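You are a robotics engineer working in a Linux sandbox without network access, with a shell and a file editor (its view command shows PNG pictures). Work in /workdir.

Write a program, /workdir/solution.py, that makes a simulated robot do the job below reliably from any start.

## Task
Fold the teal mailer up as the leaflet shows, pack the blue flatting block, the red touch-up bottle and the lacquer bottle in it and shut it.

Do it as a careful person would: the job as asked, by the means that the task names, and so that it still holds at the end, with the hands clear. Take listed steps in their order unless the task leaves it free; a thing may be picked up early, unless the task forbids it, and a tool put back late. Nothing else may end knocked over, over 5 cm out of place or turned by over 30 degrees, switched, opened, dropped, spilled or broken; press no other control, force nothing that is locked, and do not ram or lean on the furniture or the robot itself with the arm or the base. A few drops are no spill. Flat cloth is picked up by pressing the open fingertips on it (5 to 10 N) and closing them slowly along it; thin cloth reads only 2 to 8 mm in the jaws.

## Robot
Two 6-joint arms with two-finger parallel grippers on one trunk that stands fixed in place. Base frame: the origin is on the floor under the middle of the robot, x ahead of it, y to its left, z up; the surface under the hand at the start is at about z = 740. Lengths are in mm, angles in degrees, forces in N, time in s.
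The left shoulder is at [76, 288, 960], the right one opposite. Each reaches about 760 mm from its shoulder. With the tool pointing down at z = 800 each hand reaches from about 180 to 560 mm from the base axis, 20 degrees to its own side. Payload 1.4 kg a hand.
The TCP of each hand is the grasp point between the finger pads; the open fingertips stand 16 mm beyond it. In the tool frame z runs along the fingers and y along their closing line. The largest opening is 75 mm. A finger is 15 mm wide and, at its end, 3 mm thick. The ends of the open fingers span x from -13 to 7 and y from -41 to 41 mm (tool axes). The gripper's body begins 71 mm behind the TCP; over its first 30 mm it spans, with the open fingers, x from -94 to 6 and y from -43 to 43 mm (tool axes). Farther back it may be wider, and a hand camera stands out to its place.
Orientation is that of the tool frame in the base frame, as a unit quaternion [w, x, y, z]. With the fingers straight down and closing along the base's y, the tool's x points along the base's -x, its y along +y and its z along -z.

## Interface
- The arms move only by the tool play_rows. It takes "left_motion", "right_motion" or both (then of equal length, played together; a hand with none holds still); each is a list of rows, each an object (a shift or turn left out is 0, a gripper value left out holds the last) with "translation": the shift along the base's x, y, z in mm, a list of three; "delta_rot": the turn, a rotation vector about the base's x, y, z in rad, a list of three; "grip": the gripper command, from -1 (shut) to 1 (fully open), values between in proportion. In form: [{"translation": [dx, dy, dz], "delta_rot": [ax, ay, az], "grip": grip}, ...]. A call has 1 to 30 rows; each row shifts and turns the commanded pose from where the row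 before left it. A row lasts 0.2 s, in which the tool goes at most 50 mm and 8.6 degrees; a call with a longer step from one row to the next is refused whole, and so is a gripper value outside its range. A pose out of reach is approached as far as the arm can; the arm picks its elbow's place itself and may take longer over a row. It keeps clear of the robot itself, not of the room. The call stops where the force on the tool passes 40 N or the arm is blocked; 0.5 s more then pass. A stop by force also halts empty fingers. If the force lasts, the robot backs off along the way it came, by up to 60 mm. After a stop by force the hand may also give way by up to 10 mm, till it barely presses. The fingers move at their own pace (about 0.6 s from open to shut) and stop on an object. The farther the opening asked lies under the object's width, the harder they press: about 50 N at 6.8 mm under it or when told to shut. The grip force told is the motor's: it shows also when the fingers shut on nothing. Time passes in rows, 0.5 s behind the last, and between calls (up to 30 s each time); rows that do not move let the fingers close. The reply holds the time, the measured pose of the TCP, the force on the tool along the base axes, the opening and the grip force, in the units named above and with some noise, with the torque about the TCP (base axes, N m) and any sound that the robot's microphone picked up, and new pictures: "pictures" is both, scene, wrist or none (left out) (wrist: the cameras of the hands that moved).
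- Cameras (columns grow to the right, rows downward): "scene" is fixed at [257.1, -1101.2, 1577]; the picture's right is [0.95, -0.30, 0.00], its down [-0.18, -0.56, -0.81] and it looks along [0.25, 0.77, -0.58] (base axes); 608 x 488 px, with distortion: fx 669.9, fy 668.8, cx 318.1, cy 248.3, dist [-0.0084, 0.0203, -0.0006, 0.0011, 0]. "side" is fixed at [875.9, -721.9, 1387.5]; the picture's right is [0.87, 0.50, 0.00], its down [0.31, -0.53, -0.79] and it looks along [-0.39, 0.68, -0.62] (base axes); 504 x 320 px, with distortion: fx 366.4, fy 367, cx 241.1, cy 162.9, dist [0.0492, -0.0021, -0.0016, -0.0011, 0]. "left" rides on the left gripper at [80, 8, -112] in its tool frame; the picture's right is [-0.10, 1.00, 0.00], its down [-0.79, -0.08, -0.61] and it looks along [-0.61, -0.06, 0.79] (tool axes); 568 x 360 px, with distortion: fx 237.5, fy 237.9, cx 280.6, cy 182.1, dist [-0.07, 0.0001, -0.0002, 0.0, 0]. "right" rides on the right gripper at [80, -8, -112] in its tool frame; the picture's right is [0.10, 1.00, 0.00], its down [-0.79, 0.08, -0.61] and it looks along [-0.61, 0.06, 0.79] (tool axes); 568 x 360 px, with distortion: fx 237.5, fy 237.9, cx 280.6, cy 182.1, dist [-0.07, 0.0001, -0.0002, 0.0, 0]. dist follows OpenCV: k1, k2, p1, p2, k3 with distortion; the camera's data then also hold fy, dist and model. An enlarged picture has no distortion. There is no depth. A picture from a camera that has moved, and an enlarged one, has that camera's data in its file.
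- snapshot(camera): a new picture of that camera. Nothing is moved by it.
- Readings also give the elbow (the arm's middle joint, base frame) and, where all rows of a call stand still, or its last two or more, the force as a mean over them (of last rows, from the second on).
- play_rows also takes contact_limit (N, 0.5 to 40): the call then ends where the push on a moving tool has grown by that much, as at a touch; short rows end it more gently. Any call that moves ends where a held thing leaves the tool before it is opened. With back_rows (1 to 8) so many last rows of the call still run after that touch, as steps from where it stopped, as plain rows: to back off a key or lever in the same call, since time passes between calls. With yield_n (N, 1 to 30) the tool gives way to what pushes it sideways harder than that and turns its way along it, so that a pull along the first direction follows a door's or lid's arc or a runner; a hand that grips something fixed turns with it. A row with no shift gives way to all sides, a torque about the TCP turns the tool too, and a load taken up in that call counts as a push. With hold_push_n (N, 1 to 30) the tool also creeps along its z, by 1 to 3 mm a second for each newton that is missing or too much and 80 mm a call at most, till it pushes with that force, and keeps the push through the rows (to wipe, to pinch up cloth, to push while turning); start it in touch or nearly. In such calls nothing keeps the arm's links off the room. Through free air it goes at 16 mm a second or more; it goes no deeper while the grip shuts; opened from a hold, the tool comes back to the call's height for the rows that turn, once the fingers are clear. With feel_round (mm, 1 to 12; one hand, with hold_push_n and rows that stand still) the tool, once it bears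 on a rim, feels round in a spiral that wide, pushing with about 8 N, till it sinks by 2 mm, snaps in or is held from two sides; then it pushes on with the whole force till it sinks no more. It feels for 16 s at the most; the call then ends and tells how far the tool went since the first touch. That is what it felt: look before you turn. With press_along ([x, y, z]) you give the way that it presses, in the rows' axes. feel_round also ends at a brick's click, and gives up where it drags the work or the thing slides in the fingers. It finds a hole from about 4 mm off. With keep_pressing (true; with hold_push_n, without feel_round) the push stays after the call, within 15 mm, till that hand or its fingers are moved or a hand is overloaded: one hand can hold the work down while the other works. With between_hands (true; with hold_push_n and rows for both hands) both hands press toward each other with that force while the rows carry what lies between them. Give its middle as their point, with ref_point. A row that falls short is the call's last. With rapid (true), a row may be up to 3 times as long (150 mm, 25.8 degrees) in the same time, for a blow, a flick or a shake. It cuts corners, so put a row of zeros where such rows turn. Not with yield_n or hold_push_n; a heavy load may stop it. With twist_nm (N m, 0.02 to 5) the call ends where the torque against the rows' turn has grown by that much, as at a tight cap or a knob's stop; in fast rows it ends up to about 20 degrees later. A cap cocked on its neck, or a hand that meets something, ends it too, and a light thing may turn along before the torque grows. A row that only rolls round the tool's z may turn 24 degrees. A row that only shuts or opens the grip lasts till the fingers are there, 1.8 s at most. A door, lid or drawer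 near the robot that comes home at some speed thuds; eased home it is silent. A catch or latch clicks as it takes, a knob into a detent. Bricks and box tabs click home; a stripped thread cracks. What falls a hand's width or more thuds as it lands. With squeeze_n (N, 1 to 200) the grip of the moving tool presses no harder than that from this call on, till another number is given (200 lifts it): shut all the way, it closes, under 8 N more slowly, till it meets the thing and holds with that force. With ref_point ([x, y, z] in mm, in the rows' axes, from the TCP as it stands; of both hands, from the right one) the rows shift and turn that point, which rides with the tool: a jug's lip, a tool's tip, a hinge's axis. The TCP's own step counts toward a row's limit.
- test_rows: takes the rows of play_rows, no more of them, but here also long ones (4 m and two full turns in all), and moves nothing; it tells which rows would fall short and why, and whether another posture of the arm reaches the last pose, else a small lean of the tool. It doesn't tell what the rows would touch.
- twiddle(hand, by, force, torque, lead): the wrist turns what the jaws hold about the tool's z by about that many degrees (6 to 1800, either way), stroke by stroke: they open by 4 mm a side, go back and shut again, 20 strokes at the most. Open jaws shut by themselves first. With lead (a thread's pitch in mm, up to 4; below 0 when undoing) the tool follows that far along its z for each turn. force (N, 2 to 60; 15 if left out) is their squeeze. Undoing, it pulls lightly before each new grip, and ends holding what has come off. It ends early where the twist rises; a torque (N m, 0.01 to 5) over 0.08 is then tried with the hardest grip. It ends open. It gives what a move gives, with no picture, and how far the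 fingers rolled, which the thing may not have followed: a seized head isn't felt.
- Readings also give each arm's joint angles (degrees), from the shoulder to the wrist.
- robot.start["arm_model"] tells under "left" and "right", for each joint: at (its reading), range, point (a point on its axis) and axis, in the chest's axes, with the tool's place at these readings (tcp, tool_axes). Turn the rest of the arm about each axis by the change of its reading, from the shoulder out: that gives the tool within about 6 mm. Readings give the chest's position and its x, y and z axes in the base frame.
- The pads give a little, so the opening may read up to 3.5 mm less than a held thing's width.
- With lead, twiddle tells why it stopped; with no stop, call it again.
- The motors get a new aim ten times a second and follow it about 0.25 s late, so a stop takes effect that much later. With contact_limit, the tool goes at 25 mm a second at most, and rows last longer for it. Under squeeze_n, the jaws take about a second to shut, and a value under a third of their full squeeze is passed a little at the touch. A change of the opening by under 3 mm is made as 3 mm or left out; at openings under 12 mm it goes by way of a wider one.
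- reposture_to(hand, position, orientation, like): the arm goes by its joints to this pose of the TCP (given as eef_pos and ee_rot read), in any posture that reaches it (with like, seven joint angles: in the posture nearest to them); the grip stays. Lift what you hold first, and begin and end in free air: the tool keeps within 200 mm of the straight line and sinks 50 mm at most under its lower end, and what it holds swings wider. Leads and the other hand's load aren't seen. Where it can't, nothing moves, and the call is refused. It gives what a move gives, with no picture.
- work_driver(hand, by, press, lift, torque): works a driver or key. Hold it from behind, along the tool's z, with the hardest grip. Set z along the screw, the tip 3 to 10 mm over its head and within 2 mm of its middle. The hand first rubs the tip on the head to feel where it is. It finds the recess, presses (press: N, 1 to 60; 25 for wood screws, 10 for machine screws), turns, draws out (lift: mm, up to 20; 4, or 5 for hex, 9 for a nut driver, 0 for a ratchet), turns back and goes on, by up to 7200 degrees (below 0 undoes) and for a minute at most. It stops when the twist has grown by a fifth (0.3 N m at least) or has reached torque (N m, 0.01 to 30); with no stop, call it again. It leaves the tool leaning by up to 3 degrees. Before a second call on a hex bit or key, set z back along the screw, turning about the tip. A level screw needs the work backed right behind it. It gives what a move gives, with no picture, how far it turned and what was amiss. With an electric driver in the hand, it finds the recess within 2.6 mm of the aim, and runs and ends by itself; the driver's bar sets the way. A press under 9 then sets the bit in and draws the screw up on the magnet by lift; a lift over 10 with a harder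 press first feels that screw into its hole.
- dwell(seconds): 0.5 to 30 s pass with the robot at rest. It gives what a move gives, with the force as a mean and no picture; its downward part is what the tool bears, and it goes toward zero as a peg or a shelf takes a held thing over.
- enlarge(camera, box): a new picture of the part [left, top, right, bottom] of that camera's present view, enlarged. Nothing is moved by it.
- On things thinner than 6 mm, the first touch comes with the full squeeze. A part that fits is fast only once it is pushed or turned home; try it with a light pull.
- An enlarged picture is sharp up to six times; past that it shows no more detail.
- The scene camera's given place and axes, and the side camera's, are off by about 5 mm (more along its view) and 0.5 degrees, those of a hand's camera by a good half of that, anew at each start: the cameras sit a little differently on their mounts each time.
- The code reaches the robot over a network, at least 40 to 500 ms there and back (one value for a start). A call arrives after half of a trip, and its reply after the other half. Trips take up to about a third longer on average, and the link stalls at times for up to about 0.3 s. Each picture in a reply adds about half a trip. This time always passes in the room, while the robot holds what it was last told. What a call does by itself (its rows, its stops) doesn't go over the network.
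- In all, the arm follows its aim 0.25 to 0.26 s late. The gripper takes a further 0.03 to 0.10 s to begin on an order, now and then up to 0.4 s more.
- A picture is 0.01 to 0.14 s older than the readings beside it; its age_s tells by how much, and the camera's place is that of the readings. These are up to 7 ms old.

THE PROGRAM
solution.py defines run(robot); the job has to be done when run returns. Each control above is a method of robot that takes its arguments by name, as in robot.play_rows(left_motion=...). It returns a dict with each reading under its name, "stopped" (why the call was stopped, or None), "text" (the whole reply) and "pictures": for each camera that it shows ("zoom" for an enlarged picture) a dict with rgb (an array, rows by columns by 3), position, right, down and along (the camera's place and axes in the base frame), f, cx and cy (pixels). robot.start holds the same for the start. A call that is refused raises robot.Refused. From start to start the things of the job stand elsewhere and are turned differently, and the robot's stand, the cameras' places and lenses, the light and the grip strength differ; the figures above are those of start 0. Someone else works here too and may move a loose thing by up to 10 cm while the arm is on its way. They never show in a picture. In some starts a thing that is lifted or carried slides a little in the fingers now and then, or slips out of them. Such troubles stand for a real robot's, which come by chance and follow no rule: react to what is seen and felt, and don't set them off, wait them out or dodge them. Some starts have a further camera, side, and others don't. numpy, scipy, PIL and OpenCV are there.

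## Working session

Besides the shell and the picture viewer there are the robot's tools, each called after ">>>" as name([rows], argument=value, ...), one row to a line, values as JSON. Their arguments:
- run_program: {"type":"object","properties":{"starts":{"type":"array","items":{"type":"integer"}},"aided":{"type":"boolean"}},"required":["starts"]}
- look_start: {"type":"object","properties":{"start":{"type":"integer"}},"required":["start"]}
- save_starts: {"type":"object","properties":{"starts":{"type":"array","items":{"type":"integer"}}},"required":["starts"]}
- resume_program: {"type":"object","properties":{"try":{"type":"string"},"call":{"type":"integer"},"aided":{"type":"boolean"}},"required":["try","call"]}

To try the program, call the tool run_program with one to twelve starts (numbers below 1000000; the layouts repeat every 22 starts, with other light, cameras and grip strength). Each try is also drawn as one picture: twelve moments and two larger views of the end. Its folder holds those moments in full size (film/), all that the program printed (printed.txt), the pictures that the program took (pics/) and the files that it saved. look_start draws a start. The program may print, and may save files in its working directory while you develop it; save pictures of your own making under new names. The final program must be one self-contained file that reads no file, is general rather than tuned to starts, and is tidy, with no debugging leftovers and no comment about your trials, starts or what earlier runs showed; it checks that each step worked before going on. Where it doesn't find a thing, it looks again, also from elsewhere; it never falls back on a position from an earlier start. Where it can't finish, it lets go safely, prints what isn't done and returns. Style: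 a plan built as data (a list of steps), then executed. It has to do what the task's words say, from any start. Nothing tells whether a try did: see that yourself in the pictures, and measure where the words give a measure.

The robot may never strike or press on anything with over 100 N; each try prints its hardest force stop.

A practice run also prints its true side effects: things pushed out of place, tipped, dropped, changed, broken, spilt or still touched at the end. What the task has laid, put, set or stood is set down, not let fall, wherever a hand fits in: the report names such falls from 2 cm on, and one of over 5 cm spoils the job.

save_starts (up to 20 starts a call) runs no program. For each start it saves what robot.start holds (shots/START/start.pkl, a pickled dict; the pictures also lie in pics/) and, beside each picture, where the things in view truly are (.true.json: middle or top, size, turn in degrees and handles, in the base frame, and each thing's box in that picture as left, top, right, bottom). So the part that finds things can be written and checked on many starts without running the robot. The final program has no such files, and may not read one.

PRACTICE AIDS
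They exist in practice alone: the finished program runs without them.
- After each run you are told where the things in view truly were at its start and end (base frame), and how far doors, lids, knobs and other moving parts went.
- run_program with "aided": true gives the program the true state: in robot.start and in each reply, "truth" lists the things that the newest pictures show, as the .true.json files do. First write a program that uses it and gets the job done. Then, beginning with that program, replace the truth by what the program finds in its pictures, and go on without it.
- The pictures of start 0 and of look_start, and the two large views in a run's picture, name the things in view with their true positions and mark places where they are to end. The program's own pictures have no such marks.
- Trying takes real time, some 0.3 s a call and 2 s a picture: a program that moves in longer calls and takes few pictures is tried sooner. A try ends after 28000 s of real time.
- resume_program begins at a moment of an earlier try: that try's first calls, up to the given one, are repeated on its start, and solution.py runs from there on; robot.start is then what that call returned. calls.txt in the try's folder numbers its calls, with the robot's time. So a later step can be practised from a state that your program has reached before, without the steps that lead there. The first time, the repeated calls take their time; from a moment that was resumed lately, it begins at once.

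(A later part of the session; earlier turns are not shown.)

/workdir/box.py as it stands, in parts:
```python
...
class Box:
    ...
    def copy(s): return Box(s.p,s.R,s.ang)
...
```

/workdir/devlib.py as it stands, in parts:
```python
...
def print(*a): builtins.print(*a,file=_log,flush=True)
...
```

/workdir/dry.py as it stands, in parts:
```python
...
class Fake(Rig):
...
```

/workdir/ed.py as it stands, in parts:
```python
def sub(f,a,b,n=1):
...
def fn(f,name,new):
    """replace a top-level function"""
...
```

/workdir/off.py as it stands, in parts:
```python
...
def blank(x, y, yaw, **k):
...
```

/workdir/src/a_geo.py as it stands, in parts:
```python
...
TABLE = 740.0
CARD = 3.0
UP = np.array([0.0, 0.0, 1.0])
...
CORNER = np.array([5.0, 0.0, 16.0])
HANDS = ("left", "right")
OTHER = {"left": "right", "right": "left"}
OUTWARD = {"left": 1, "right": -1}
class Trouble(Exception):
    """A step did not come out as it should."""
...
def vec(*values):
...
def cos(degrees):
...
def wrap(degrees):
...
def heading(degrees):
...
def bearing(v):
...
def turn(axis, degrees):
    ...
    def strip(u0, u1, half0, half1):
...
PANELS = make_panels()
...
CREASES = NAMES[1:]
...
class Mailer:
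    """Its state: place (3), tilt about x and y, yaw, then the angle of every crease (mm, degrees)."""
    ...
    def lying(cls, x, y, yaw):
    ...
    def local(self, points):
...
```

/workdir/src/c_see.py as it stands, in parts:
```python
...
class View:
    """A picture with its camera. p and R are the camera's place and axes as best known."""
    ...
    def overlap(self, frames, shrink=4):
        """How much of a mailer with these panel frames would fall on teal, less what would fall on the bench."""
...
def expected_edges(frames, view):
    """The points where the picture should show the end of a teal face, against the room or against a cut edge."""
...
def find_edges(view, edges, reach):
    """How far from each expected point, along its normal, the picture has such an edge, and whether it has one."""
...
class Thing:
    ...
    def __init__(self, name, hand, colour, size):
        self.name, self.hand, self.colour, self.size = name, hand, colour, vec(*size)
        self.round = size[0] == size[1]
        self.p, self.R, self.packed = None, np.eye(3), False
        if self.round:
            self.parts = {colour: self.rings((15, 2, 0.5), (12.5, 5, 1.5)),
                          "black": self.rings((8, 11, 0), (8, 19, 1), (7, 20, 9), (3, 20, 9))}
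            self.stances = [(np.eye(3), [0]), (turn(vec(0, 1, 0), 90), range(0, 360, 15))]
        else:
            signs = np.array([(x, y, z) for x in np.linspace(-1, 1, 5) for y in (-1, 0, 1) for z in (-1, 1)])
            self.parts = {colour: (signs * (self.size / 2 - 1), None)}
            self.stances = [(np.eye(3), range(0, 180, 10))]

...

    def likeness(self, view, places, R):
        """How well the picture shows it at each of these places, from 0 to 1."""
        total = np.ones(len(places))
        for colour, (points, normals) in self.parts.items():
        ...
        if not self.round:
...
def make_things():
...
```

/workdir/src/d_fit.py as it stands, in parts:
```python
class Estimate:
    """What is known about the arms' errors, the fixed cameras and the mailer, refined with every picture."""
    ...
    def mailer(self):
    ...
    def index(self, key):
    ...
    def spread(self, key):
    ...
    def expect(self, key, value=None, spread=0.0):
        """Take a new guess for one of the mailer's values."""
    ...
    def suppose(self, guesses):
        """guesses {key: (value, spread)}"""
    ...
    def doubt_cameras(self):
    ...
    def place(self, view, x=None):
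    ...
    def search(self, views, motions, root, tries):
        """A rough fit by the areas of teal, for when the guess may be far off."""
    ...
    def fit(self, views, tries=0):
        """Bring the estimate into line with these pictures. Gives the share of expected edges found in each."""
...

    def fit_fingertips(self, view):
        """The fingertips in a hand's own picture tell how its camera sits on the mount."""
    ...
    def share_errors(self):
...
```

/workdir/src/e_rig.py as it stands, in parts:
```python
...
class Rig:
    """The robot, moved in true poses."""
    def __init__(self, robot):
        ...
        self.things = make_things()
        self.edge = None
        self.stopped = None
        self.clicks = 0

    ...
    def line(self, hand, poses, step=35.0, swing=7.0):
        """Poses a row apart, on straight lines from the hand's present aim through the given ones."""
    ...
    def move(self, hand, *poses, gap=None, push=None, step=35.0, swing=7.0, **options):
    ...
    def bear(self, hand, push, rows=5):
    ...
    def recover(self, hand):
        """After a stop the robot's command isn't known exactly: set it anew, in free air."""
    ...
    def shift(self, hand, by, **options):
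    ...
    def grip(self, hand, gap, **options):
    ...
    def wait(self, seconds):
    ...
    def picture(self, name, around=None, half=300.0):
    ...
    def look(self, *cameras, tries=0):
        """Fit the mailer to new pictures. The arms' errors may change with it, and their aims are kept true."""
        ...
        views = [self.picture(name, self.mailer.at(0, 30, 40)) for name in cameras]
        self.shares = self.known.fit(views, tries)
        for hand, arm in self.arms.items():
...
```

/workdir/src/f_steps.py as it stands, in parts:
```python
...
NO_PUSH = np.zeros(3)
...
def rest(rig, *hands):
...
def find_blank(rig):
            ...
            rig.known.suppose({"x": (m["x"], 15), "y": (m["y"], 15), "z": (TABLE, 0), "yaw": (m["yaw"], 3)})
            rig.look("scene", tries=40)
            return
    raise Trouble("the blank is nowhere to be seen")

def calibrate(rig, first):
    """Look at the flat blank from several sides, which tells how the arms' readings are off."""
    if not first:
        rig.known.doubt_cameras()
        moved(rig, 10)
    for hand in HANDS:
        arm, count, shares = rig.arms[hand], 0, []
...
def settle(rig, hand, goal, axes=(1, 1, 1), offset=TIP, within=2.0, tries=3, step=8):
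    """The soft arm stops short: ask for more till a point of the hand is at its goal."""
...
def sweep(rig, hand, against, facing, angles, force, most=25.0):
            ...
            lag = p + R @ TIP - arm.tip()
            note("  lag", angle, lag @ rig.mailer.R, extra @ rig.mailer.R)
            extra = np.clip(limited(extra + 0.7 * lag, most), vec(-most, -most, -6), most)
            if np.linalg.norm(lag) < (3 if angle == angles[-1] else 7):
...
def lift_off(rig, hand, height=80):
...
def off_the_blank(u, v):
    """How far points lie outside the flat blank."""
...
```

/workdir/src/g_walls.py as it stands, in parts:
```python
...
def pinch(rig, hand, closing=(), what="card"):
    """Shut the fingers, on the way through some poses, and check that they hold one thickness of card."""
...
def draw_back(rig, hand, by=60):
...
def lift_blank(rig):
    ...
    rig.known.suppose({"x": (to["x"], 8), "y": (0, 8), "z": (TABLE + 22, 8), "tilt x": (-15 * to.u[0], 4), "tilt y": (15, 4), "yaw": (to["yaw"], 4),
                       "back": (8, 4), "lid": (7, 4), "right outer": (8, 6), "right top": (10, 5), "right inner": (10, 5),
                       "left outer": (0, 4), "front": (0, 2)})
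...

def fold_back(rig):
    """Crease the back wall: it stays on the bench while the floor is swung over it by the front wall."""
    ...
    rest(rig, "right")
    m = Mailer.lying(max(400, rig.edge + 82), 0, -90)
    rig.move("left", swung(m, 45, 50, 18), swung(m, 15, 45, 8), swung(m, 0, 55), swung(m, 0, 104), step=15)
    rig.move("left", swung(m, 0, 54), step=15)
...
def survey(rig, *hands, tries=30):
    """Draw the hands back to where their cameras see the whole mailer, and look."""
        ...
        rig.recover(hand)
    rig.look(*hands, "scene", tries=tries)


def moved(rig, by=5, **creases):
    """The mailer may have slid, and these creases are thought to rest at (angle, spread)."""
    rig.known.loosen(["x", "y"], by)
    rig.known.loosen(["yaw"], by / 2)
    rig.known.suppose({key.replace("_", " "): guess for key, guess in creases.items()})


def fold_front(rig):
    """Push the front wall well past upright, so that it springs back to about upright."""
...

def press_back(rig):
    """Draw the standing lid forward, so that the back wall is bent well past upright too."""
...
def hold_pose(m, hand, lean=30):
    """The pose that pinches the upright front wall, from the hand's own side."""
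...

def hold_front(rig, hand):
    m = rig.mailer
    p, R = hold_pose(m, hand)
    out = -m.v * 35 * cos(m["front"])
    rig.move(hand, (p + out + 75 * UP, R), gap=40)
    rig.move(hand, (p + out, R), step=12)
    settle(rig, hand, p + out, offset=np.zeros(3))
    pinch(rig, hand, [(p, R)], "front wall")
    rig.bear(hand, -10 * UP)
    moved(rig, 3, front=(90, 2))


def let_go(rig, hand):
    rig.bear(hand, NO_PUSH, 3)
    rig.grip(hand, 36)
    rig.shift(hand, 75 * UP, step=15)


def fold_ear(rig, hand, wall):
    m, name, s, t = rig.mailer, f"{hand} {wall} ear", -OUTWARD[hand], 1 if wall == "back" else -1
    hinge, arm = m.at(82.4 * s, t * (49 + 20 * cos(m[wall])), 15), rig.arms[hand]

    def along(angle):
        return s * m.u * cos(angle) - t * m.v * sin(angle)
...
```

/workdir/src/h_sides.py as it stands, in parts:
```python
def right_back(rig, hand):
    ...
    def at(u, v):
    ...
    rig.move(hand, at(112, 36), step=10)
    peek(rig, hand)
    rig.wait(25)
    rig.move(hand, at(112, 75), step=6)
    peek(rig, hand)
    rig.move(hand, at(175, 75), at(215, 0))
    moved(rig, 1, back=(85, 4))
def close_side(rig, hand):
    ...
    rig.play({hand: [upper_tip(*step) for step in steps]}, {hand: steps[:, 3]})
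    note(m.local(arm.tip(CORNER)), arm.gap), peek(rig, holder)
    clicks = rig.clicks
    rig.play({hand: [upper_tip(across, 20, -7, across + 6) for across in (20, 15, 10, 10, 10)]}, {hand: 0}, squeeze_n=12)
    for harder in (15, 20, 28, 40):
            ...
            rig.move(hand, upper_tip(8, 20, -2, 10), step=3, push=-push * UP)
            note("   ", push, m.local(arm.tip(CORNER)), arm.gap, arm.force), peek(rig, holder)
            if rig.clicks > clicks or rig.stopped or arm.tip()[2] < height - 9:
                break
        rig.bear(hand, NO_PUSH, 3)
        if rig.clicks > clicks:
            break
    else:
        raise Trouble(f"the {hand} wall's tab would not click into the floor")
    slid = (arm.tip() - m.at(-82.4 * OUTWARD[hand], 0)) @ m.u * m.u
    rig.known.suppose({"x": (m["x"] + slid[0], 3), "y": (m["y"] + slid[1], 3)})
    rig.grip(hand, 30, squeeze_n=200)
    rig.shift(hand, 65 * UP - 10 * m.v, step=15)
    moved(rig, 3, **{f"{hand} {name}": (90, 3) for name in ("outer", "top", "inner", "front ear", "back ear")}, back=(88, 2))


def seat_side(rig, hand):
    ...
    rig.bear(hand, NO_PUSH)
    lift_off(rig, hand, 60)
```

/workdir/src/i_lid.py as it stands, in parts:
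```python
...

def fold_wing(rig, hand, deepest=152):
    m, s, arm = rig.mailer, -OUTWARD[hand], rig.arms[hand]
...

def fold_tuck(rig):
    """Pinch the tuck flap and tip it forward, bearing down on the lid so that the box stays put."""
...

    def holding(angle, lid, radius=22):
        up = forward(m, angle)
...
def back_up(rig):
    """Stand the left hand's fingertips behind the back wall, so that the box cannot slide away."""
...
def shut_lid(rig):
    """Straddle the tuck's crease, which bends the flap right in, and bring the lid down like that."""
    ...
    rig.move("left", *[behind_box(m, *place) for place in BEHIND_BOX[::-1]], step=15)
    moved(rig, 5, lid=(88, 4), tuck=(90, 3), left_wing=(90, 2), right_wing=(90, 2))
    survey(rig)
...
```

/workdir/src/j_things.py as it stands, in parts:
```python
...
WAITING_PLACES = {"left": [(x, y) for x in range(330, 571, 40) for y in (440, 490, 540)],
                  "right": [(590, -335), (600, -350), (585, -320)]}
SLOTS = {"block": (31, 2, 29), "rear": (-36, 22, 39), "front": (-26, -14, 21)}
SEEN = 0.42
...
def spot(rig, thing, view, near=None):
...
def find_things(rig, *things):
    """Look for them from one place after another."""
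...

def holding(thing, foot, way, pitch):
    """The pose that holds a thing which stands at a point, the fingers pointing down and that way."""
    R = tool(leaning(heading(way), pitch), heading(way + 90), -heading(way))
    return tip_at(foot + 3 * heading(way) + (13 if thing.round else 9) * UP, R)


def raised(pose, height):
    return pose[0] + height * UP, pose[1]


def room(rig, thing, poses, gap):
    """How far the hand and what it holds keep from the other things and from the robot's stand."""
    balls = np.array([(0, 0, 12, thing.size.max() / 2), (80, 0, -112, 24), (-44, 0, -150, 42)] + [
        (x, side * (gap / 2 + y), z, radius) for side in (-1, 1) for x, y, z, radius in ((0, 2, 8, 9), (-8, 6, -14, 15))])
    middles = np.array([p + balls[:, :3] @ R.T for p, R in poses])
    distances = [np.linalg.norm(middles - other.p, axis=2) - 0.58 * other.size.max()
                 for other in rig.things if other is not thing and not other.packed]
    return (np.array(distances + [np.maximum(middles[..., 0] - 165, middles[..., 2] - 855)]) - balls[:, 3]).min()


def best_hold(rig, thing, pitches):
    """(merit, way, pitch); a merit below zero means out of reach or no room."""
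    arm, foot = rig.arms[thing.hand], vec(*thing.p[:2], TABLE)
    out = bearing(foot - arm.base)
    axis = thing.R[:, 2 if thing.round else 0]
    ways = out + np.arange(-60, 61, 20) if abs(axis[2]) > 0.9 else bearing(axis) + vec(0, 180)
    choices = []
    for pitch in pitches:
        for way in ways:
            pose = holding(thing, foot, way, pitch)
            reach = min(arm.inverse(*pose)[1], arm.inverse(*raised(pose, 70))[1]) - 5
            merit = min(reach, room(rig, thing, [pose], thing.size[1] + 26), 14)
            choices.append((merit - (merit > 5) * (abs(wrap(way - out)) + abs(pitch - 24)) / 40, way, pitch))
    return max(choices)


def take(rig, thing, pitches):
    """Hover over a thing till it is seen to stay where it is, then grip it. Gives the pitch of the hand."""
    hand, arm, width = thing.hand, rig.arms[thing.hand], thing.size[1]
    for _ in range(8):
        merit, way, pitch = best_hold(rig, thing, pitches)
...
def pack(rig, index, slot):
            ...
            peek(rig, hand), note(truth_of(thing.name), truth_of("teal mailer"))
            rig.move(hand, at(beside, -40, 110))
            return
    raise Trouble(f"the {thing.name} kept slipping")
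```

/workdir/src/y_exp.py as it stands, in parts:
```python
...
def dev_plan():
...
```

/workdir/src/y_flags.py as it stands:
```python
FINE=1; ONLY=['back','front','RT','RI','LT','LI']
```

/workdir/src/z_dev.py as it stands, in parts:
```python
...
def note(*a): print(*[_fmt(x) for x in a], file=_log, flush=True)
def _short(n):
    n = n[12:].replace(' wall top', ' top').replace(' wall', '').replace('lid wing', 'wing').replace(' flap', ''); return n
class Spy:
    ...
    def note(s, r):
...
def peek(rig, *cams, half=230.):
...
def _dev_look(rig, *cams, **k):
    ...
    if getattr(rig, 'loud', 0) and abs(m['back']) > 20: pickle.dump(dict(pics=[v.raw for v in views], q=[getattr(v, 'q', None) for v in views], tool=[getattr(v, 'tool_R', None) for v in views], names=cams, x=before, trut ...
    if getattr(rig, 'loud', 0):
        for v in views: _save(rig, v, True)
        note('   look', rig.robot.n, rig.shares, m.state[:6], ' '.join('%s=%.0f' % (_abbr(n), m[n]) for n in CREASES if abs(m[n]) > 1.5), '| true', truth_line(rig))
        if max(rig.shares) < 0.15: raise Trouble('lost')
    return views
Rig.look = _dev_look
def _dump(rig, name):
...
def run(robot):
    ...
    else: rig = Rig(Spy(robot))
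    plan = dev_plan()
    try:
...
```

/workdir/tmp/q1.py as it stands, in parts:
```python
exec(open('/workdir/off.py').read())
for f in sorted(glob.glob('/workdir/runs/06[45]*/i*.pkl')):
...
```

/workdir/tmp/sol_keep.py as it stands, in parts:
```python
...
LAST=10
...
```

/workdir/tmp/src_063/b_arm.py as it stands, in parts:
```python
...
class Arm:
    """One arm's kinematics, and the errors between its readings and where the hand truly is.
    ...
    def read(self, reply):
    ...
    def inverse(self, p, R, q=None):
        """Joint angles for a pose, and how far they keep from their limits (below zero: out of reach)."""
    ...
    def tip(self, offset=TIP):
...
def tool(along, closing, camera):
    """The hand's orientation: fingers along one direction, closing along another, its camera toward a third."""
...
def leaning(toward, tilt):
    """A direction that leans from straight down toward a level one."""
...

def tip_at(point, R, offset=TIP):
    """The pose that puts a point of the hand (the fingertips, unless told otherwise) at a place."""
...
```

```bash
cd /workdir; python - <<'EOF'
exec(open('/workdir/ed.py').read())
sub('h_sides.py','''    peek(rig, hand)
    rig.wait(25)
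    rig.move(hand, at(112, 75), step=6)
    peek(rig, hand)
''','''    rig.move(hand, at(112, 75), step=6)
''')
sub('d_fit.py','''    def fit_fingertips(''','''    def agreement(self, views, changes):
        """How well the pictures would show the mailer with some of its values changed."""
        state = self.mailer.state
        for key, value in changes.items():
            state[Mailer.KEYS.index(key)] = value
        frames, total = Mailer(state).frames(), 0.0
        for view in views:
            miss, found = find_edges(view, expected_edges(frames, view), 4)
            total += (found * (2.2 - (miss / 3) ** 2) - 0.7).sum() + 0.3 * view.overlap(frames)
        return total

    def fit_any(self, views, tries, creases):
        """Fit, and try these creases at all angles too: a panel may be anywhere if its folding went wrong."""
        x, cov = self.x.copy(), self.cov.copy()
        shares = self.fit(views, tries)
        for crease in creases:
            angle = max(range(-4, 116, 4), key=lambda angle: self.agreement(views, {crease: angle}))
            if abs(angle - self.mailer[crease]) > 5:
                before = self.agreement(views, {}), self.x, self.cov, shares
                self.x, self.cov = x.copy(), cov.copy()
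                self.expect(crease, angle, 5)
                guess = self.x.copy(), self.cov.copy()
                shares = self.fit(views, tries)
                if self.agreement(views, {}) > before[0]:
                    x, cov = guess
                else:
                    _, self.x, self.cov, shares = before
        return shares

    def fit_fingertips(''')
EOF
cat > tmp/q3.py <<'EOF'
exec(open('/workdir/off.py').read())
import re,time,sys
def short(n): return n[12:].replace(' wall top', ' top').replace(' wall', '').replace('lid wing', 'wing').replace(' flap', '')
def load(f):
    d=pickle.load(open(f,'rb')); S=pickle.load(open('/workdir/shots/%s/start.pkl'%re.search(r'start(\d+)',f).group(1),'rb'))
    arms={h:Arm(h,S) for h in HANDS}; E=Estimate(arms); E.x,E.cov=d['x'][0].copy(),d['x'][1].copy(); V=[]
    for n,p,q,R in zip(d['names'],d['pics'],d['q'],d['tool']):
        v=View(n,p,arms.get(n))
        if n in arms: v.q,v.tool_R=q,R
        V.append(E.place(v))
    return E,V,{short(n):t['now'] for n,t in d['truth'].items() if 'now' in t}
if __name__=='__main__':
  for run in sys.argv[1:]:
    step=None
    for l in open(f'/workdir/runs/{run}/log.txt'):
        if l.startswith('== step'): step=l.split()[3:-2]
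        if l.startswith('look') and step[0] in ('fold_back','fold_front','press_back','fold_ear','fold_wing','fold_tuck'):
            a=' '.join(step[1:]).strip('[]'); c={'fold_back':'back','fold_front':'front','press_back':'back','fold_ear':a+' ear','fold_wing':a+' wing','fold_tuck':'tuck'}[step[0]]
            f='/workdir/runs/%s/k%03d.pkl'%(run,int(l.split()[1])); out=[]
            for off in (0,-35):
                E,V,T=load(f); E.x[E.index(c)]+=off; t=time.time(); E.fit_any(V,30,[c]); out.append(round(E.mailer[c]))
            sc=np.array([E.agreement(V,{c:a}) for a in range(-4,116,4)]); far=np.abs(np.arange(-4,116,4)-E.mailer[c])>14
            print(run[4:],c,'true',round(T.get(c,-99)),out,'margin %.0f'%(sc.max()-sc[far].max()),'%.1fs'%(time.time()-t))
EOF
python tmp/q3.py 066_start17 > tmp/a.txt & python tmp/q3.py 066_start0 066_start3 > tmp/b.txt; wait; cat tmp/a.txt tmp/b.txt
```

```text
start17 back true -99 [45, 44] margin 769 4.1s
start17 front true 84 [83, 83] margin 81 5.1s
start17 back true -99 [81, 81] margin 624 3.5s
start17 left front ear true 86 [84, 84] margin 3 3.8s
start17 left back ear true 84 [84, 84] margin 27 3.7s
start17 right front ear true 86 [85, 85] margin 35 3.5s
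start17 right back ear true 94 [94, 94] margin 54 3.6s
start17 left wing true -99 [88, 88] margin 18 3.0s
start17 right wing true 89 [89, 89] margin 44 3.8s
start17 tuck true 46 [45, 45] margin 69 3.3s
start0 back true -99 [44, 44] margin 848 4.2s
start0 front true 85 [83, 83] margin 102 5.5s
start0 back true -99 [81, 81] margin 574 3.4s
start0 left front ear true 89 [85, 87] margin 7 3.7s
start0 left back ear true 90 [90, 90] margin 40 3.8s
start0 right front ear true 86 [84, 82] margin 19 3.3s
start0 right back ear true 90 [89, 89] margin 68 3.6s
start3 back true -99 [48, 48] margin 860 4.6s
start3 front true 83 [82, 82] margin 80 4.7s
start3 back true -99 [81, 80] margin 722 3.2s
start3 left front ear true 87 [87, 87] margin 31 2.3s
start3 left back ear true 85 [86, 86] margin 62 2.4s
start3 right front ear true 88 [85, 0] margin 3 2.8s
start3 right back ear true 88 [88, 87] margin 30 2.4s
```

```bash
cd /workdir; sed -n '/step 52 /,$p' runs/066_start17/log.txt | sed -E "s/ (LFE|LBE|LO|LT|LI|RFE|RBE|RO|RT|RI)=-?[0-9]+\b//g" | cut -c1-200; python mont.py tmp/m.jpg 4 400 $(ls runs/066_start17/v*.jpg | tail -9| sed -n '1p;3,9p')
```

```text
== step 52 fold_tuck [] call 601
pinch 2.1
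[ -8.5 19.7 162.3] [-1.8 -1.7 6.6]
peek 609 [392.0, 9.0, 742.0] y-93.0 t0 back=90 front=90 LW=87 lid=5 RW=89 tuck=80
look 616 [0.38 0.71] [403.5 8.4 740. -0. -0. -94.5] front=89 back=89 lid=3 tuck=45 LW=88 RW=89 | true [392.0, 10.0, 741.0] y-94.0 t0 back=90 front=90 LW=87 RW=89 tuck=46
== step 53 back_up [] call 616
[-9. 50.7 27.8]
look 622 [0.38 0.69] [403.7 8.1 740. 0. -0. -94.5] front=89 back=89 lid=3 tuck=45 LW=88 RW=89 | true [392.0, 10.0, 741.0] y-94.0 t0 back=90 front=90 LW=87
== step 54 shut_lid [] call 622
lag [-1.1 1.1 1.4] 33.9
peek 628 [392.0, 10.0, 741.0] y-94.0 t0 back=90 front=90 LW=87 lid=2 tuck=50
lag [-0.4 -1.6 -4.1] 47.1
peek 630 [392.0, 10.0, 741.0] y-94.0 t0 back=90 front=90 LW=87 lid=5 tuck=61
lag [-0.2 0.5 -5.4] 47.1
peek 632 [392.0, 10.0, 741.0] y-94.0 t0 back=91 front=90 LW=87 lid=12 RW=89 tuck=88
lag [1.6 2.5 1.5] 47.1
peek 634 [392.0, 10.0, 741.0] y-94.0 t0 back=91 front=90 LW=87 lid=22 RW=89 tuck=112
lag [ 4.5 -10.9 -5.4] 46.5
peek 636 [392.0, 10.0, 741.0] y-94.0 t0 back=91 front=90 LW=87 lid=21 RW=89 tuck=129
lag [ 5. -8.2 -9.4] 46.2
peek 638 [392.0, 10.0, 741.0] y-94.0 t0 back=91 front=90 LW=87 lid=33 RW=89 tuck=131
# 639 stopped in row 4 (right hand): the held thing left the tool; the commanded pose is now the measured one
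lag [ 7.7 -10.2 -16.7] 42.6
peek 640 [392.0, 12.0, 741.0] y-94.0 t0 back=91 front=90 LW=88 lid=38 RW=89 tuck=133
lag [5. 3.9 3.6] 39.0
peek 642 [392.0, 12.0, 741.0] y-94.0 t0 back=91 front=90 LW=89 lid=74 RW=89 tuck=114
lag [ 2.4 -1.8 4.4] 50.4
peek 644 [390.0, 12.0, 741.0] y-93.0 t0 back=91 front=89 LW=89 lid=80 RW=89 tuck=98
! moved 645 blue fl [382.0 -22.0 753.0] [378.0 -26.0 753.0] 0
! moved 645 red tou [411.0 38.0 763.0] [407.0 35.0 763.0] 0
! moved 645 lacquer [377.0 41.0 763.0] [373.0 38.0 763.0] 0
lag [-1.4 0.9 4. ] 61.8
peek 646 [385.0, 9.0, 741.0] y-93.0 t0 back=91 front=89 LW=89 lid=87 RW=89 tuck=93
lag [-0.5 0.6 0.6] 64.8
peek 648 [385.0, 9.0, 741.0] y-93.0 t0 back=91 front=89 LW=89 lid=90 tuck=90
look 658 [0.63 0.50 0.38] [396.1 6.6 740. -0. -0. -93.5] front=88 back=89 lid=87 tuck=90 LW=90 RW=90 | true [385.0, 9.0, 741.0] y-93.0 t0 LW=89 RW=89
peek 659 [385.0, 9.0, 741.0] y-93.0 t0 LW=89 RW=89
== step 55 rest [] call 659
== end 56 call 660
```

View /workdir/tmp/m.jpg

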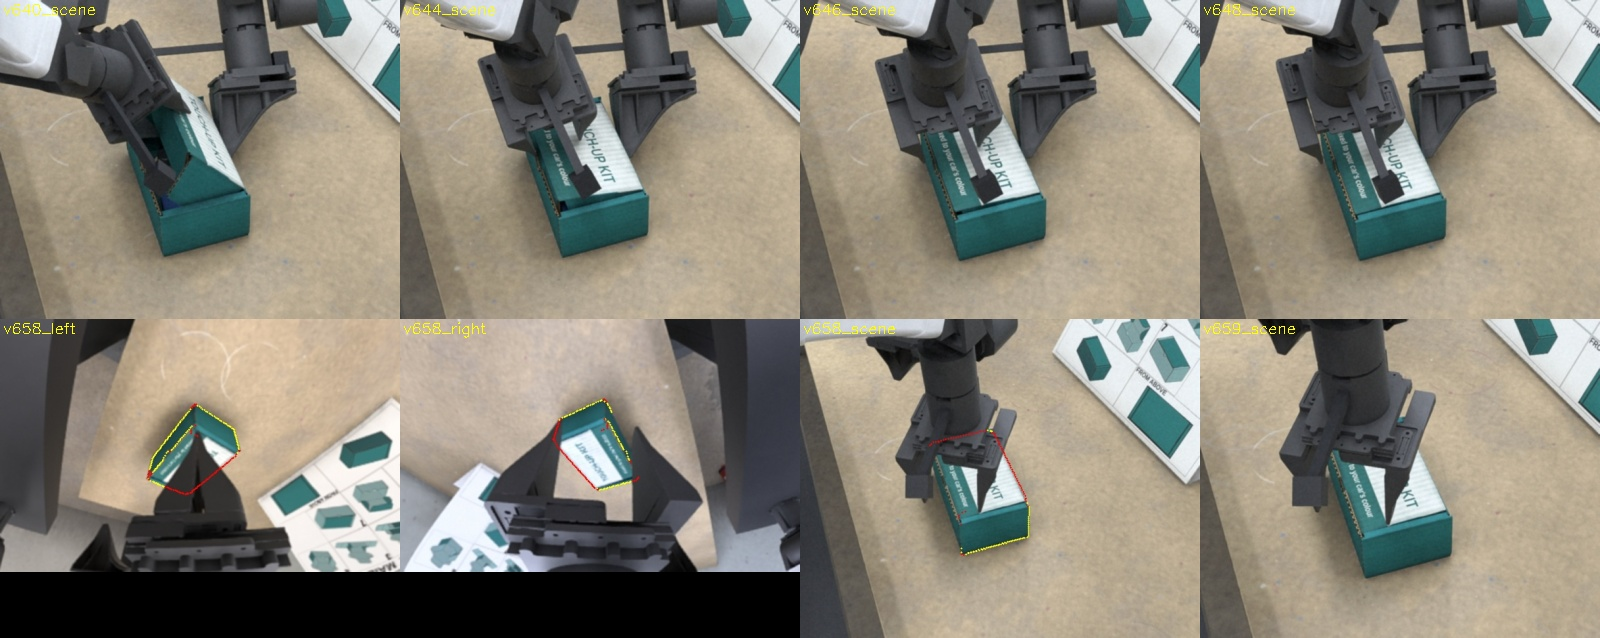

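```bash
cd /workdir; cp -r src tmp/src_067; grep -h "^look" runs/066_*/log.txt | sed -E 's/look [0-9]+ \[([^]]*)\].*/\1/' | awk '{m=0;for(i=1;i<=NF;i++)if($i>m)m=$i;print m}' | sort -n | head -12 | paste -sd' '
python - <<'EOF'
exec(open('/workdir/ed.py').read())
s=open('/workdir/src/j_things.py').read()
s=s[:s.index('def holding(')]+'''def holding(thing, foot, way, pitch):
    """The pose that holds a thing which stands at a point, the fingers pointing down and that way."""
    R = tool(leaning(heading(way), pitch), heading(way + 90), -heading(way))
    return tip_at(foot + 3 * heading(way) + (13 if thing.height() > 25 else 9) * UP, R)


def room(rig, thing, poses, gap, carried=False):
    """How far the hand, and the thing if it is carried, keep from the other things, the mailer and the robot's stand."""
    balls = [(80, 0, -112, 24), (-44, 0, -150, 42)] + [(0, 0, 8, thing.size.max() / 2)] * carried
    balls += [(x, side * (gap / 2 + 1 + 20 * s), 16 - 87 * s, 3) for s in np.linspace(0, 1, 12) for side in (-1, 1)
              for x in np.linspace(3, -6 - 51 * s - 34 * s * s, 4)]
    balls = np.array(balls)
    middles = np.array([p + balls[:, :3] @ R.T for p, R in poses])
    solids = [STAND] + [(other.p, other.R, other.size / 2) for other in rig.things if other is not thing]
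    for name, (R, p) in rig.mailer.frames().items():
        low, high = PANELS[name][3].min(0), PANELS[name][3].max(0)
        if abs(R[2, 2]) < 0.8:
            solids.append((p + R @ vec(*(low + high), CARD) / 2, R, vec(*(high - low), CARD) / 2))
    beyond = np.array([np.abs((middles - p) @ R) - half for p, R, half in solids])
    return (np.linalg.norm(beyond.clip(0), axis=3) + beyond.max(3).clip(None, 0) - balls[:, 3]).min()


def best_hold(rig, thing, pitches, widest=65):
    """(merit, way, pitch, opening); a merit below zero means out of reach or no room."""
    arm = rig.arms[thing.hand]
    out = bearing(thing.p - arm.base)
    if thing.round and thing.R[2, 2] > 0.9:
        ways = [*(out + np.arange(-60, 61, 20)), *(rig.mailer["yaw"] + vec(0, 90, 180))]
    else:
        ways = [bearing(sign * axis) for axis in thing.R.T[2 * thing.round:] if abs(axis[2]) < 0.5 for sign in (-1, 1)]
    choices = [(-99, out, pitches[0], 75)]
    for way in ways:
        width = thing.width(way)
        for pitch in pitches if width < widest else ():
            poses = [raised(holding(thing, thing.foot(), way, pitch), height) for height in (0, 25, 50, 70)]
            reach = min(arm.inverse(*poses[0])[1], arm.inverse(*poses[-1])[1]) - 5
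            for gap, bonus in ((min(75, width + 26), 4), (width + 12, 0)):
                merit = min(reach, room(rig, thing, poses, gap), 10 + bonus - 5 * (width > 50))
                choices.append((merit - (merit > 5) * (abs(wrap(way - out)) + abs(pitch - 24)) / 40, way, pitch, gap))
    return max(choices)


def take(rig, thing, pitches, widest=65):
    """Hover over a thing till it is seen to stay where it is, then grip it. Gives the way and pitch of the hand."""
    hand, arm = thing.hand, rig.arms[thing.hand]
    for _ in range(6):
        merit, way, pitch, gap = best_hold(rig, thing, pitches, widest)
        if merit < -4:
            raise Trouble(f"the {hand} hand cannot get at the {thing.name}")
        before = thing.p
        rig.move(hand, raised(holding(thing, thing.foot(), way, pitch), 75), gap=gap, squeeze_n=200)
        rig.recover(hand)
        view = rig.picture(hand)
        keep(rig, view)
        if not spot(rig, thing, view, before):
            find_things(rig, thing)
            continue
        merit, new_way, pitch, gap = best_hold(rig, thing, [pitch], widest)
        if np.linalg.norm(thing.p - before) > 12 or merit < -4:
            continue
        pose, width = holding(thing, thing.foot(), new_way, pitch), thing.width(new_way)
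        rig.move(hand, raised(pose, 72), gap=gap)
        settle(rig, hand, pose[0], (1, 1, 0), np.zeros(3), within=3)
        if rig.move(hand, raised(pose, 8), step=12):
            settle(rig, hand, pose[0], offset=np.zeros(3))
            rig.grip(hand, 0, squeeze_n=25)
            note("  gap", arm.gap, arm.tip(), new_way, pitch, merit)
            if width - 6 < arm.gap < width + 4:
                return new_way, pitch
        release(rig, thing, gap)
    raise Trouble(f"the {hand} hand kept missing the {thing.name}")


def release(rig, thing, gap, by=80 * UP):
    rig.grip(thing.hand, gap, squeeze_n=200)
    rig.shift(thing.hand, by, step=14)


def carry(rig, thing, route, goal):
    """Take a held thing along a route and set it down. False if it slipped out or had to be put back."""
    hand, arm = thing.hand, rig.arms[thing.hand]
    start, width = arm.pose(), arm.gap

    def held():
        return arm.gap > width - 7 and "left the tool" not in (rig.stopped or "")

    if rig.move(hand, *route, step=25) and held():
        settle(rig, hand, route[-1][0], (1, 1, 0), np.zeros(3))
        if held() and rig.move(hand, raised(goal, 8), step=10):
            settle(rig, hand, raised(goal, 4)[0], offset=np.zeros(3))
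            rig.shift(hand, -6 * UP, step=3)
    if held() and np.linalg.norm(arm.pose()[0] - goal[0]) < 15:
        thing.p, thing.R = goal[0] + goal[1] @ start[1].T @ (thing.p - start[0]), goal[1] @ start[1].T @ thing.R
        return True
    note("  SLIP", arm.gap, arm.tip(), rig.stopped)
    if held():
        rig.shift(hand, (start[0][2] + 95 - arm.pose()[0][2]) * UP, step=15)
        rig.recover(hand)
        rig.move(hand, raised(start, 95), start, step=12)
    else:
        thing.p = vec(*arm.tip()[:2], thing.p[2])
    release(rig, thing, min(75, width + 12), max(0, TABLE + 120 - arm.tip()[2]) * UP)
    rig.recover(hand)
    if not spot(rig, thing, rig.picture(hand), thing.p):
        find_things(rig, thing)
    return False


def over_the_bench(rig, thing, goal):
    """A route to above a pose: just clear of the bench, or higher if something stands in between."""
    start = rig.arms[thing.hand].aim
    for height in (12, 57, 90):
        route = [raised(start, height), (vec(*goal[0][:2], start[0][2] + height), goal[1])]
        if room(rig, thing, rig.line(thing.hand, route, 15)[height // 15:], thing.size[1], True) > 6:
            break
    return route


def park(rig, thing):
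    """Stand a thing aside, turned so that it is easy to pick up again."""
    hand, arm = thing.hand, rig.arms[thing.hand]
    places = np.array([vec(x, y, TABLE) for x, y in WAITING_PLACES[hand] if x > rig.edge + 70])
    others = np.array([other.p for other in rig.things if other is not thing])
    clear = np.minimum(off_the_blank(*rig.mailer.local(places).T[:2]) - 55, np.linalg.norm(places[:, None] - others, axis=2).min(1) - 105)
    foot = places[(np.linalg.norm(places - thing.p, axis=1) + np.abs(places[:, 1]) - 20 * clear.clip(None, 0)).argmin()]
    if clear.max() < -25:
        return
    rest(rig, OTHER[hand])
    way, pitch = take(rig, thing, (8, 24, 36, 48, 56))
    width, out = thing.width(way), bearing(foot - arm.base)
    ways = [out - 65, out + 65, out - 45, out + 45] * int(width > 50) + [out]
    goals = [holding(thing, foot, way, pitch) for way in ways]
    goal = next((goal for goal in goals if arm.inverse(*raised(goal, 70))[1] > 8), goals[-1])
    if carry(rig, thing, over_the_bench(rig, thing, goal), goal):
        release(rig, thing, min(75, width + 22))
        note("  parked", thing.p)
        if not spot(rig, thing, rig.picture(hand), thing.p):
            find_things(rig, thing)


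def ready_to_pack(rig, thing):
    return best_hold(rig, thing, [SLOTS[thing.colour][2]], 50)[0] > 2


def clear_bench(rig):
    """Move the things to where neither the blank nor the hands will pass."""
    for thing in sorted(rig.things, key=lambda thing: -thing.p[1]):
        for _ in range(3):
            x, y = thing.p[0], thing.p[1] * OUTWARD[thing.hand]
            aside = y > 420 if thing.round else y > 385 or (x > 570 and y > 305)
            if not (aside and ready_to_pack(rig, thing)):
                park(rig, thing)
    rest(rig)


def pack(rig, colour):
    thing, (u, v, pitch) = next(thing for thing in rig.things if thing.colour == colour), SLOTS[colour]
    hand = thing.hand
    rest(rig, OTHER[hand])
    for _ in range(5):
        if not ready_to_pack(rig, thing):
            park(rig, thing)
            continue
        width = thing.width(take(rig, thing, [pitch], 50)[0])
        m = rig.mailer

        def at(u, v, w):
            return holding(thing, m.at(u, v, w), bearing(m.v), pitch)

        beside = -185 * OUTWARD[hand]
        route = over_the_bench(rig, thing, at(beside, -25, 0)) + [at(beside, -25, 86), at(u, v - 22, 86), at(u, v, 72)]
        if carry(rig, thing, route, at(u, v, CARD)):
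            release(rig, thing, width + 7, 85 * UP - 10 * m.v)
            peek(rig, hand), note(truth_of(thing.name), truth_of("teal mailer"))
            rig.move(hand, at(beside, -40, 110))
            return
        rest(rig, hand)
        moved(rig, 8)
        survey(rig, hand)
    raise Trouble(f"the {thing.name} kept slipping")
'''
s=s.replace('''SLOTS = {"block": (31, 2, 29), "rear": (-36, 22, 39), "front": (-26, -14, 21)}''','''SLOTS = {"blue": (31, 2, 29), "red": (-36, 22, 39), "cream": (-26, -14, 21)}
STAND = (vec(0, 0, 0), np.eye(3), vec(165, 1000, 855))''')
open('/workdir/src/j_things.py','w').write(s)
sub('c_see.py','''        self.p, self.R, self.packed = None, np.eye(3), False''','''        self.p, self.R = None, np.eye(3)''')
sub('c_see.py','''            self.stances = [(np.eye(3), range(0, 180, 10))]''','''            self.stances = [(np.eye(3), range(0, 180, 10)), (turn(vec(1, 0, 0), 90), range(0, 180, 10))]''')
sub('c_see.py','''    def likeness(''','''    def width(self, way):
        """Across a level direction."""
        return self.size[0 if self.round else np.abs(heading(way + 90) @ self.R).argmax()]

    def foot(self):
        return vec(*self.p[:2], TABLE)

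    def likeness(''')
sub('b_arm.py','''def tip_at(''','''def raised(pose, height):
    return pose[0] + height * UP, pose[1]


def tip_at(''')
sub('d_fit.py','''    def fit_any(self, views, tries, creases):
        """Fit, and try these creases at all angles too: a panel may be anywhere if its folding went wrong."""
        x, cov = self.x.copy(), self.cov.copy()
        shares = self.fit(views, tries)
        for crease in creases:
            angle = max(range(-4, 116, 4), key=lambda angle: self.agreement(views, {crease: angle}))
            if abs(angle - self.mailer[crease]) > 5:
                before = self.agreement(views, {}), self.x, self.cov, shares
                self.x, self.cov = x.copy(), cov.copy()
                self.expect(crease, angle, 5)
                guess = self.x.copy(), self.cov.copy()
                shares = self.fit(views, tries)
                if self.agreement(views, {}) > before[0]:
                    x, cov = guess
                else:
                    _, self.x, self.cov, shares = before
        return shares
''','''    def fit_any(self, views, tries):
        """Fit, and also try other guesses: the mailer may have been moved, and a crease in doubt may be at any angle."""
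        doubtful = [crease for crease in CREASES if self.spread(crease) >= 6]
        guess = self.x.copy(), self.cov.copy()
        shares = self.fit(views, tries)

        def try_also(changes, tries):
            nonlocal guess, shares
            score, x, cov = self.agreement(views, {}), self.x, self.cov
            self.x, self.cov = guess[0].copy(), guess[1].copy()
            self.suppose(changes)
            new_guess = self.x.copy(), self.cov.copy()
            new_shares = self.fit(views, tries)
            if self.agreement(views, {}) > score + 10:
                guess, shares = new_guess, new_shares
            else:
                self.x, self.cov = x, cov
                self.share_errors()
                for view in views:
                    self.place(view)

        if max(shares) < 0.42:
            try_also({"x": (None, 50), "y": (None, 50), "yaw": (None, 25)}, 150)
        for crease in doubtful:
            angle = max(range(-4, 116, 4), key=lambda angle: self.agreement(views, {crease: angle}))
            if abs(angle - self.mailer[crease]) > 5:
                try_also({crease: (angle, 5)}, tries)
        return shares
''')
sub('e_rig.py','self.shares = self.known.fit(views, tries)','self.shares = self.known.fit_any(views, tries)')
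sub('e_rig.py','''        self.edge = None
''','''        self.edge = None
        self.holder = None
''')
sub('g_walls.py','"right outer": (8, 6)','"right outer": (8, 5)')
sub('g_walls.py','''    m = Mailer.lying(max(400, rig.edge + 82), 0, -90)
''','''    m = work_place(rig)
''')
sub('g_walls.py','''def fold_back(''','''def work_place(rig):
    return Mailer.lying(max(400, rig.edge + 82), 0, -90)


def fold_back(''')
sub('g_walls.py','''    rig.look(*hands, "scene", tries=tries)
''','''    rig.look(*hands, "scene", tries=tries)
    if max(rig.shares) < 0.2:
        raise Trouble("the mailer is not where it should be")


def check(rig, crease, least, most):
    if not least < rig.mailer[crease] < most:
        raise Trouble(f"the {crease} stands at {rig.mailer[crease]:.0f} degrees")
''')
fn('g_walls.py','hold_front','''
def hold_front(rig, hand):
    """Pinch the front wall and bear down on it. A box that has strayed is drawn back to its place."""
    if rig.holder == hand:
        return
    let_go(rig)
    m, place = rig.mailer, work_place(rig)
    p, R = hold_pose(m, hand)
    out = -m.v * 35 * cos(m["front"])
    rig.move(hand, (p + out + 75 * UP, R), gap=40, squeeze_n=200)
    rig.move(hand, (p + out, R), step=12)
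    settle(rig, hand, p + out, offset=np.zeros(3))
    pinch(rig, hand, [(p, R)], "front wall")
    rig.holder = hand
    strayed = np.linalg.norm(m.p - place.p) > 30 or abs(wrap(m["yaw"] - place["yaw"])) > 11
    if strayed:
        rig.move(hand, hold_pose(place, hand), step=6, swing=2)
        rig.known.suppose({key: (place[key], 5) for key in ("x", "y", "yaw")})
    rig.bear(hand, -10 * UP)
    moved(rig, 3, front=(90, 2))
    if strayed:
        survey(rig, OTHER[hand])
''')
fn('g_walls.py','let_go','''
def let_go(rig):
    hand, rig.holder = rig.holder, None
    if hand:
        rig.bear(hand, NO_PUSH, 3)
        rig.grip(hand, 36)
        rig.shift(hand, 75 * UP, step=15)
        moved(rig, 2, front=(None, 4))
        survey(rig)
''')
sub('h_sides.py','''    else:
        raise Trouble(f"the {hand} wall's tab would not click into the floor")
''','')
sub('h_sides.py','''    moved(rig, 3, **{f"{hand} {name}": (90, 3) for name in ("outer", "top", "inner", "front ear", "back ear")}, back=(88, 2))
''','''    if rig.clicks == clicks:
        moved(rig, 3, **{f"{hand} {name}": (50, 10) for name in ("outer", "top", "inner")})
        raise Trouble(f"the {hand} wall's tab would not click into the floor")
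    moved(rig, 3, **{f"{hand} {name}": (90, 3) for name in ("outer", "top", "inner", "front ear", "back ear")}, back=(88, 2))
    survey(rig, hand)
''')
sub('h_sides.py','''    lift_off(rig, hand, 60)''','''    lift_off(rig, hand, 60)
    moved(rig, 3)
    survey(rig)''')
sub('h_sides.py','''            note("   ", push, m.local(arm.tip(CORNER)), arm.gap, arm.force), peek(rig, holder)
''','''            note("   ", push, m.local(arm.tip(CORNER)), arm.gap, arm.force)
''')
sub('h_sides.py','''        rig.bear(hand, NO_PUSH, 3)
        if rig.clicks''','''        peek(rig, holder)
        rig.bear(hand, NO_PUSH, 3)
        if rig.clicks''')
sub('i_lid.py','moved(rig, 5, lid=(88, 4),','moved(rig, 5, lid=(88, 6),')
sub('f_steps.py','''def calibrate(rig, first):''','''def calibrate(rig):''')
sub('f_steps.py','''    if not first:
        rig.known.doubt_cameras()
        moved(rig, 10)
''','''    first = rig.edge is None
    rig.known.doubt_cameras()
    moved(rig, 10)
''')
sub('f_steps.py','''            rig.look("scene", tries=40)
''','''            rig.look("scene", tries=40)
''')
sub('f_steps.py','''        note("  lag", angle, lag @ rig.mailer.R, extra @ rig.mailer.R)
    ''','')
open('/workdir/src/k_plan.py','w').write('''

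# ---------------------------------------------------------------- the plan

def make_plan():
    """Stages as (what it achieves, steps). A stage whose steps run into trouble is begun again."""
    plan = [
        ("find the blank and the things to pack", [(find_blank,), (calibrate,), (find_bench_edge,), (find_things,)]),
        ("turn the blank to face the robot", [(clear_bench,), (turn_blank,), (calibrate,), (find_bench_edge,), (clear_bench,)]),
        ("crease the front and back walls", [(turn_blank,), (overhang_front,), (lift_blank,), (take_front,), (fold_back,),
                                             (check, "back", 30, 100), (check, "front", 30, 100)]),
        ("fold the front wall up", [(fold_front,), (check, "front", 76, 100)]),
        ("fold the back wall up", [(press_back,), (check, "back", 72, 100)])]
    plan += [(f"fold the {hand} {wall} ear in",
              [(hold_front, OTHER[hand]), (fold_ear, hand, wall), (check, f"{hand} {wall} ear", 72, 120)])
             for hand in HANDS for wall in ("front", "back")]
    for hand in HANDS[::-1]:
        plan += [(f"fold the {hand} side wall up and lock it", [(hold_front, OTHER[hand]), (right_back, hand), (close_side, hand)]),
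                 (f"press the {hand} side wall home", [(let_go,), (seat_side, hand)])]
    plan += [(f"pack the {thing.name}", [(pack, thing.colour)]) for thing in make_things()]
    plan += [(f"fold the {hand} wing in", [(hold_front, OTHER[hand]), (fold_wing, hand), (check, f"{hand} wing", 72, 110)])
             for hand in HANDS]
    plan += [("fold the tuck flap in", [(let_go,), (fold_tuck,), (check, "tuck", 30, 70)]),
             ("shut the lid", [(back_up,), (shut_lid,), (check, "lid", 80, 100)])]
    return plan


def back_off(rig):
    """Let go of whatever is held and draw both hands clear."""
    rig.holder = None
    for hand, arm in rig.arms.items():
        rig.bear(hand, NO_PUSH, 3)
        rig.grip(hand, min(75, arm.gap + 20), squeeze_n=200)
        if arm.tip()[2] < TABLE + 200:
            draw_back(rig, hand, 70)
            rig.shift(hand, vec(0, 80 * OUTWARD[hand], 30))
        rest(rig, hand)


def achieve(rig, goal, steps, attempts=3):
    for attempt in range(attempts):
        try:
            if attempt and rig.edge:
                moved(rig, 12)
                survey(rig, tries=60)
            for step, *arguments in steps:
                step(rig, *arguments)
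            return True
        except (Trouble, rig.robot.Refused) as trouble:
            print(f"Could not {goal}: {trouble}")
            back_off(rig)
    return False


def run(robot):
    rig, plan = Rig(robot), make_plan()
    for index, (goal, steps) in enumerate(plan):
        if not achieve(rig, goal, steps):
            print("Not done: " + "; ".join(goal for goal, _ in plan[index:]))
            return
    rest(rig)
    print("The mailer is folded, packed and shut.")
''')
sub('j_things.py','''            rig.move(hand, at(beside, -40, 110))
            return''','''            rig.move(hand, at(beside, -40, 110))
            moved(rig, 4)
            survey(rig, hand)
            return''')
import os; os.remove('/workdir/src/y_exp.py')
s=open('/workdir/src/z_dev.py').read()
s=s[:s.index("    plan = dev_plan()")]+'''    plan = make_plan(); rig.loud = 1
    def logged(step):
        def call(rig, *a):
            if step is not check: note('--', step.__name__, a, rig.robot.n)
            try: step(rig, *a)
            except Exception as e: note('FAILED', rig.robot.n, [f.name for f in traceback.extract_tb(e.__traceback__)][1:], repr(e), '' if isinstance(e, Trouble) else traceback.format_exc()[-400:]); raise
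        return call
    try:
        for i, (goal, steps) in list(enumerate(plan))[first:LAST]:
            note('== step', i, goal, 'call', rig.robot.n); _dump(rig, 'ck%d.pkl' % i)
            if not achieve(rig, goal, [(logged(f), *a) for f, *a in steps], ATTEMPTS): return
        if LAST is None: rest(rig)
        note('== end', i + 1, 'call', rig.robot.n); _dump(rig, 'ck%d.pkl' % (i + 1))
    except Exception as e: note('CRASH', traceback.format_exc()[-500:])
'''
s=s.replace("        if max(rig.shares) < 0.15: raise Trouble('lost')\n","")
s=s.replace("if getattr(rig, 'loud', 0):\n        for v in views: _save","if getattr(rig, 'loud', 0) and not rig.known.cov[0, 0]:\n        for v in views: _save")
open('/workdir/src/z_dev.py','w').write(s)
EOF
echo "FINE=0; ONLY=[]; ATTEMPTS=3" > src/y_flags.py; ./mk.sh; grep -n "def sweep" -A12 src/f_steps.py
cat > tmp/q2.py <<'EOF'
exec(open('/workdir/dry.py').read())
def keep(*a): pass
def truth_of(n): return ''
for e in (250,345):
    rig=Fake(blank(max(400,e+82),0,-90,front=90,back=90,tuck=45,lid=2,**{f'{h}_{n}':90 for h in HANDS for n in ('outer','top','inner','front_ear','back_ear','wing')})); rig.edge=e; rig.holder=None
    rig.things=make_things()
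    for t,p in zip(rig.things,((590,-335,750),(450,440,760),(560,490,760))): t.p=vec(*p)
    m=rig.mailer
    print(e,[ready_to_pack(rig,t) for t in rig.things])
    for t in rig.things:
        for u,v in ((SLOTS[t.colour][:2]),(0,0),(-58,-28),(55,25),(-105,0)):
            p=t.p; t.p=m.at(u,v,t.size[2]/2+3); print('  ',t.colour,u,v,np.round(best_hold(rig,t,(8,24,36,48,56))),end=''); t.p=p
        print()
    import io,contextlib
    b=io.StringIO()
    with contextlib.redirect_stdout(b): rig.shares=[1]; fold_tuck(rig); back_up(rig); shut_lid(rig)
    for l in b.getvalue().split('\n'):
        if ' mg' in l and float(l.split(' mg')[1][:3])<10: print(l[:100])
EOF
python tmp/q2.py
```

```text
0.44 0.48 0.50 0.51 0.51 0.51 0.53 0.54 0.56 0.58 0.61 0.61
125:def sweep(rig, hand, against, facing, angles, force, most=25.0):
126-    """Push a panel round its crease, asking for more wherever the fingertips lag behind the arc."""
127-    arm, extra = rig.arms[hand], np.zeros(3)
128-    for angle in angles:
129-        p, R = against(angle)
130-        for _ in range(3):
131-            rig.move(hand, (p + extra, R), step=6, push=force * facing(angle))
132-            lag = p + R @ TIP - arm.tip()
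133-            extra = np.clip(limited(extra + 0.7 * lag, most), vec(-most, -most, -6), most)
134-            if np.linalg.norm(lag) < (3 if angle == angles[-1] else 7):
135-                break
136-
137-
250 [True, True, True]
   blue 31 2 [-4.  0. 36. 50.]   blue 0 0 [-2.  0. 48. 50.]   blue -58 -28 [-3.  0. 36. 64.]   blue 55 25 [-2.  0. 56. 64.]   blue -105 0 [-2.  0. 48. 64.]
   red -36 22 [ -3. -76.  48.  58.]   red 0 0 [-1.  0. 36. 58.]   red -58 -28 [-3.  0. 36. 58.]   red 55 25 [-4.  0. 56. 58.]   red -105 0 [  6. -90.  56.  58.]
   cream -26 -14 [-1.  0. 24. 44.]   cream 0 0 [-1.  0. 36. 58.]   cream -58 -28 [-3.  0. 36. 58.]   cream 55 25 [-4.  0. 56. 58.]   cream -105 0 [  6. -90.  56.  58.]
fold_tuck                r mg  9 tip[ -8.  19. 163.] tip:tuck=-1 fin:tuck=-1
345 [True, True, True]
   blue 31 2 [-4.  0. 36. 50.]   blue 0 0 [-2.  0. 48. 50.]   blue -58 -28 [-3.  0. 36. 64.]   blue 55 25 [-2.  0. 56. 64.]   blue -105 0 [-2.  0. 48. 64.]
   red -36 22 [ -3. -90.  56.  58.]   red 0 0 [-1.  0. 36. 58.]   red -58 -28 [-3.  0. 36. 58.]   red 55 25 [-4.  0. 56. 58.]   red -105 0 [  6. -90.  56.  58.]
   cream -26 -14 [-1.  0. 24. 44.]   cream 0 0 [-1.  0. 36. 58.]   cream -58 -28 [-3.  0. 36. 58.]   cream 55 25 [-4.  0. 56. 58.]   cream -105 0 [  6. -90.  56.  58.]
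shut_lid>straddle        r mg-90 tip[-13.  40. 223.] 
straddle>settle          r mg-90 tip[-13.  40. 215.] 
straddle>trace           r mg-12 tip[-13.  40. 193.] tip:tuck=1 fin:tuck=10
straddle>trace           r mg-24 tip[-13.  29. 176.] tip:tuck=-1 fin:tuck=-1
straddle>trace           r mg-37 tip[-13.  15. 152.] fin:tuck=-1 tip:lid=1 tip:tuck=-1 fin:lid=4
straddle>trace           r mg-56 tip[-13.   1. 129.] tip:tuck=-1 fin:lid=5 fin:tuck=-1 rail:tuck=3
straddle>trace           r mg-73 tip[-13.  -9. 111.] fin:tuck=-1 rail:tuck=-1
straddle>trace           r mg-77 tip[-13. -15.  95.] fin:tuck=-1 rail:tuck=4
```

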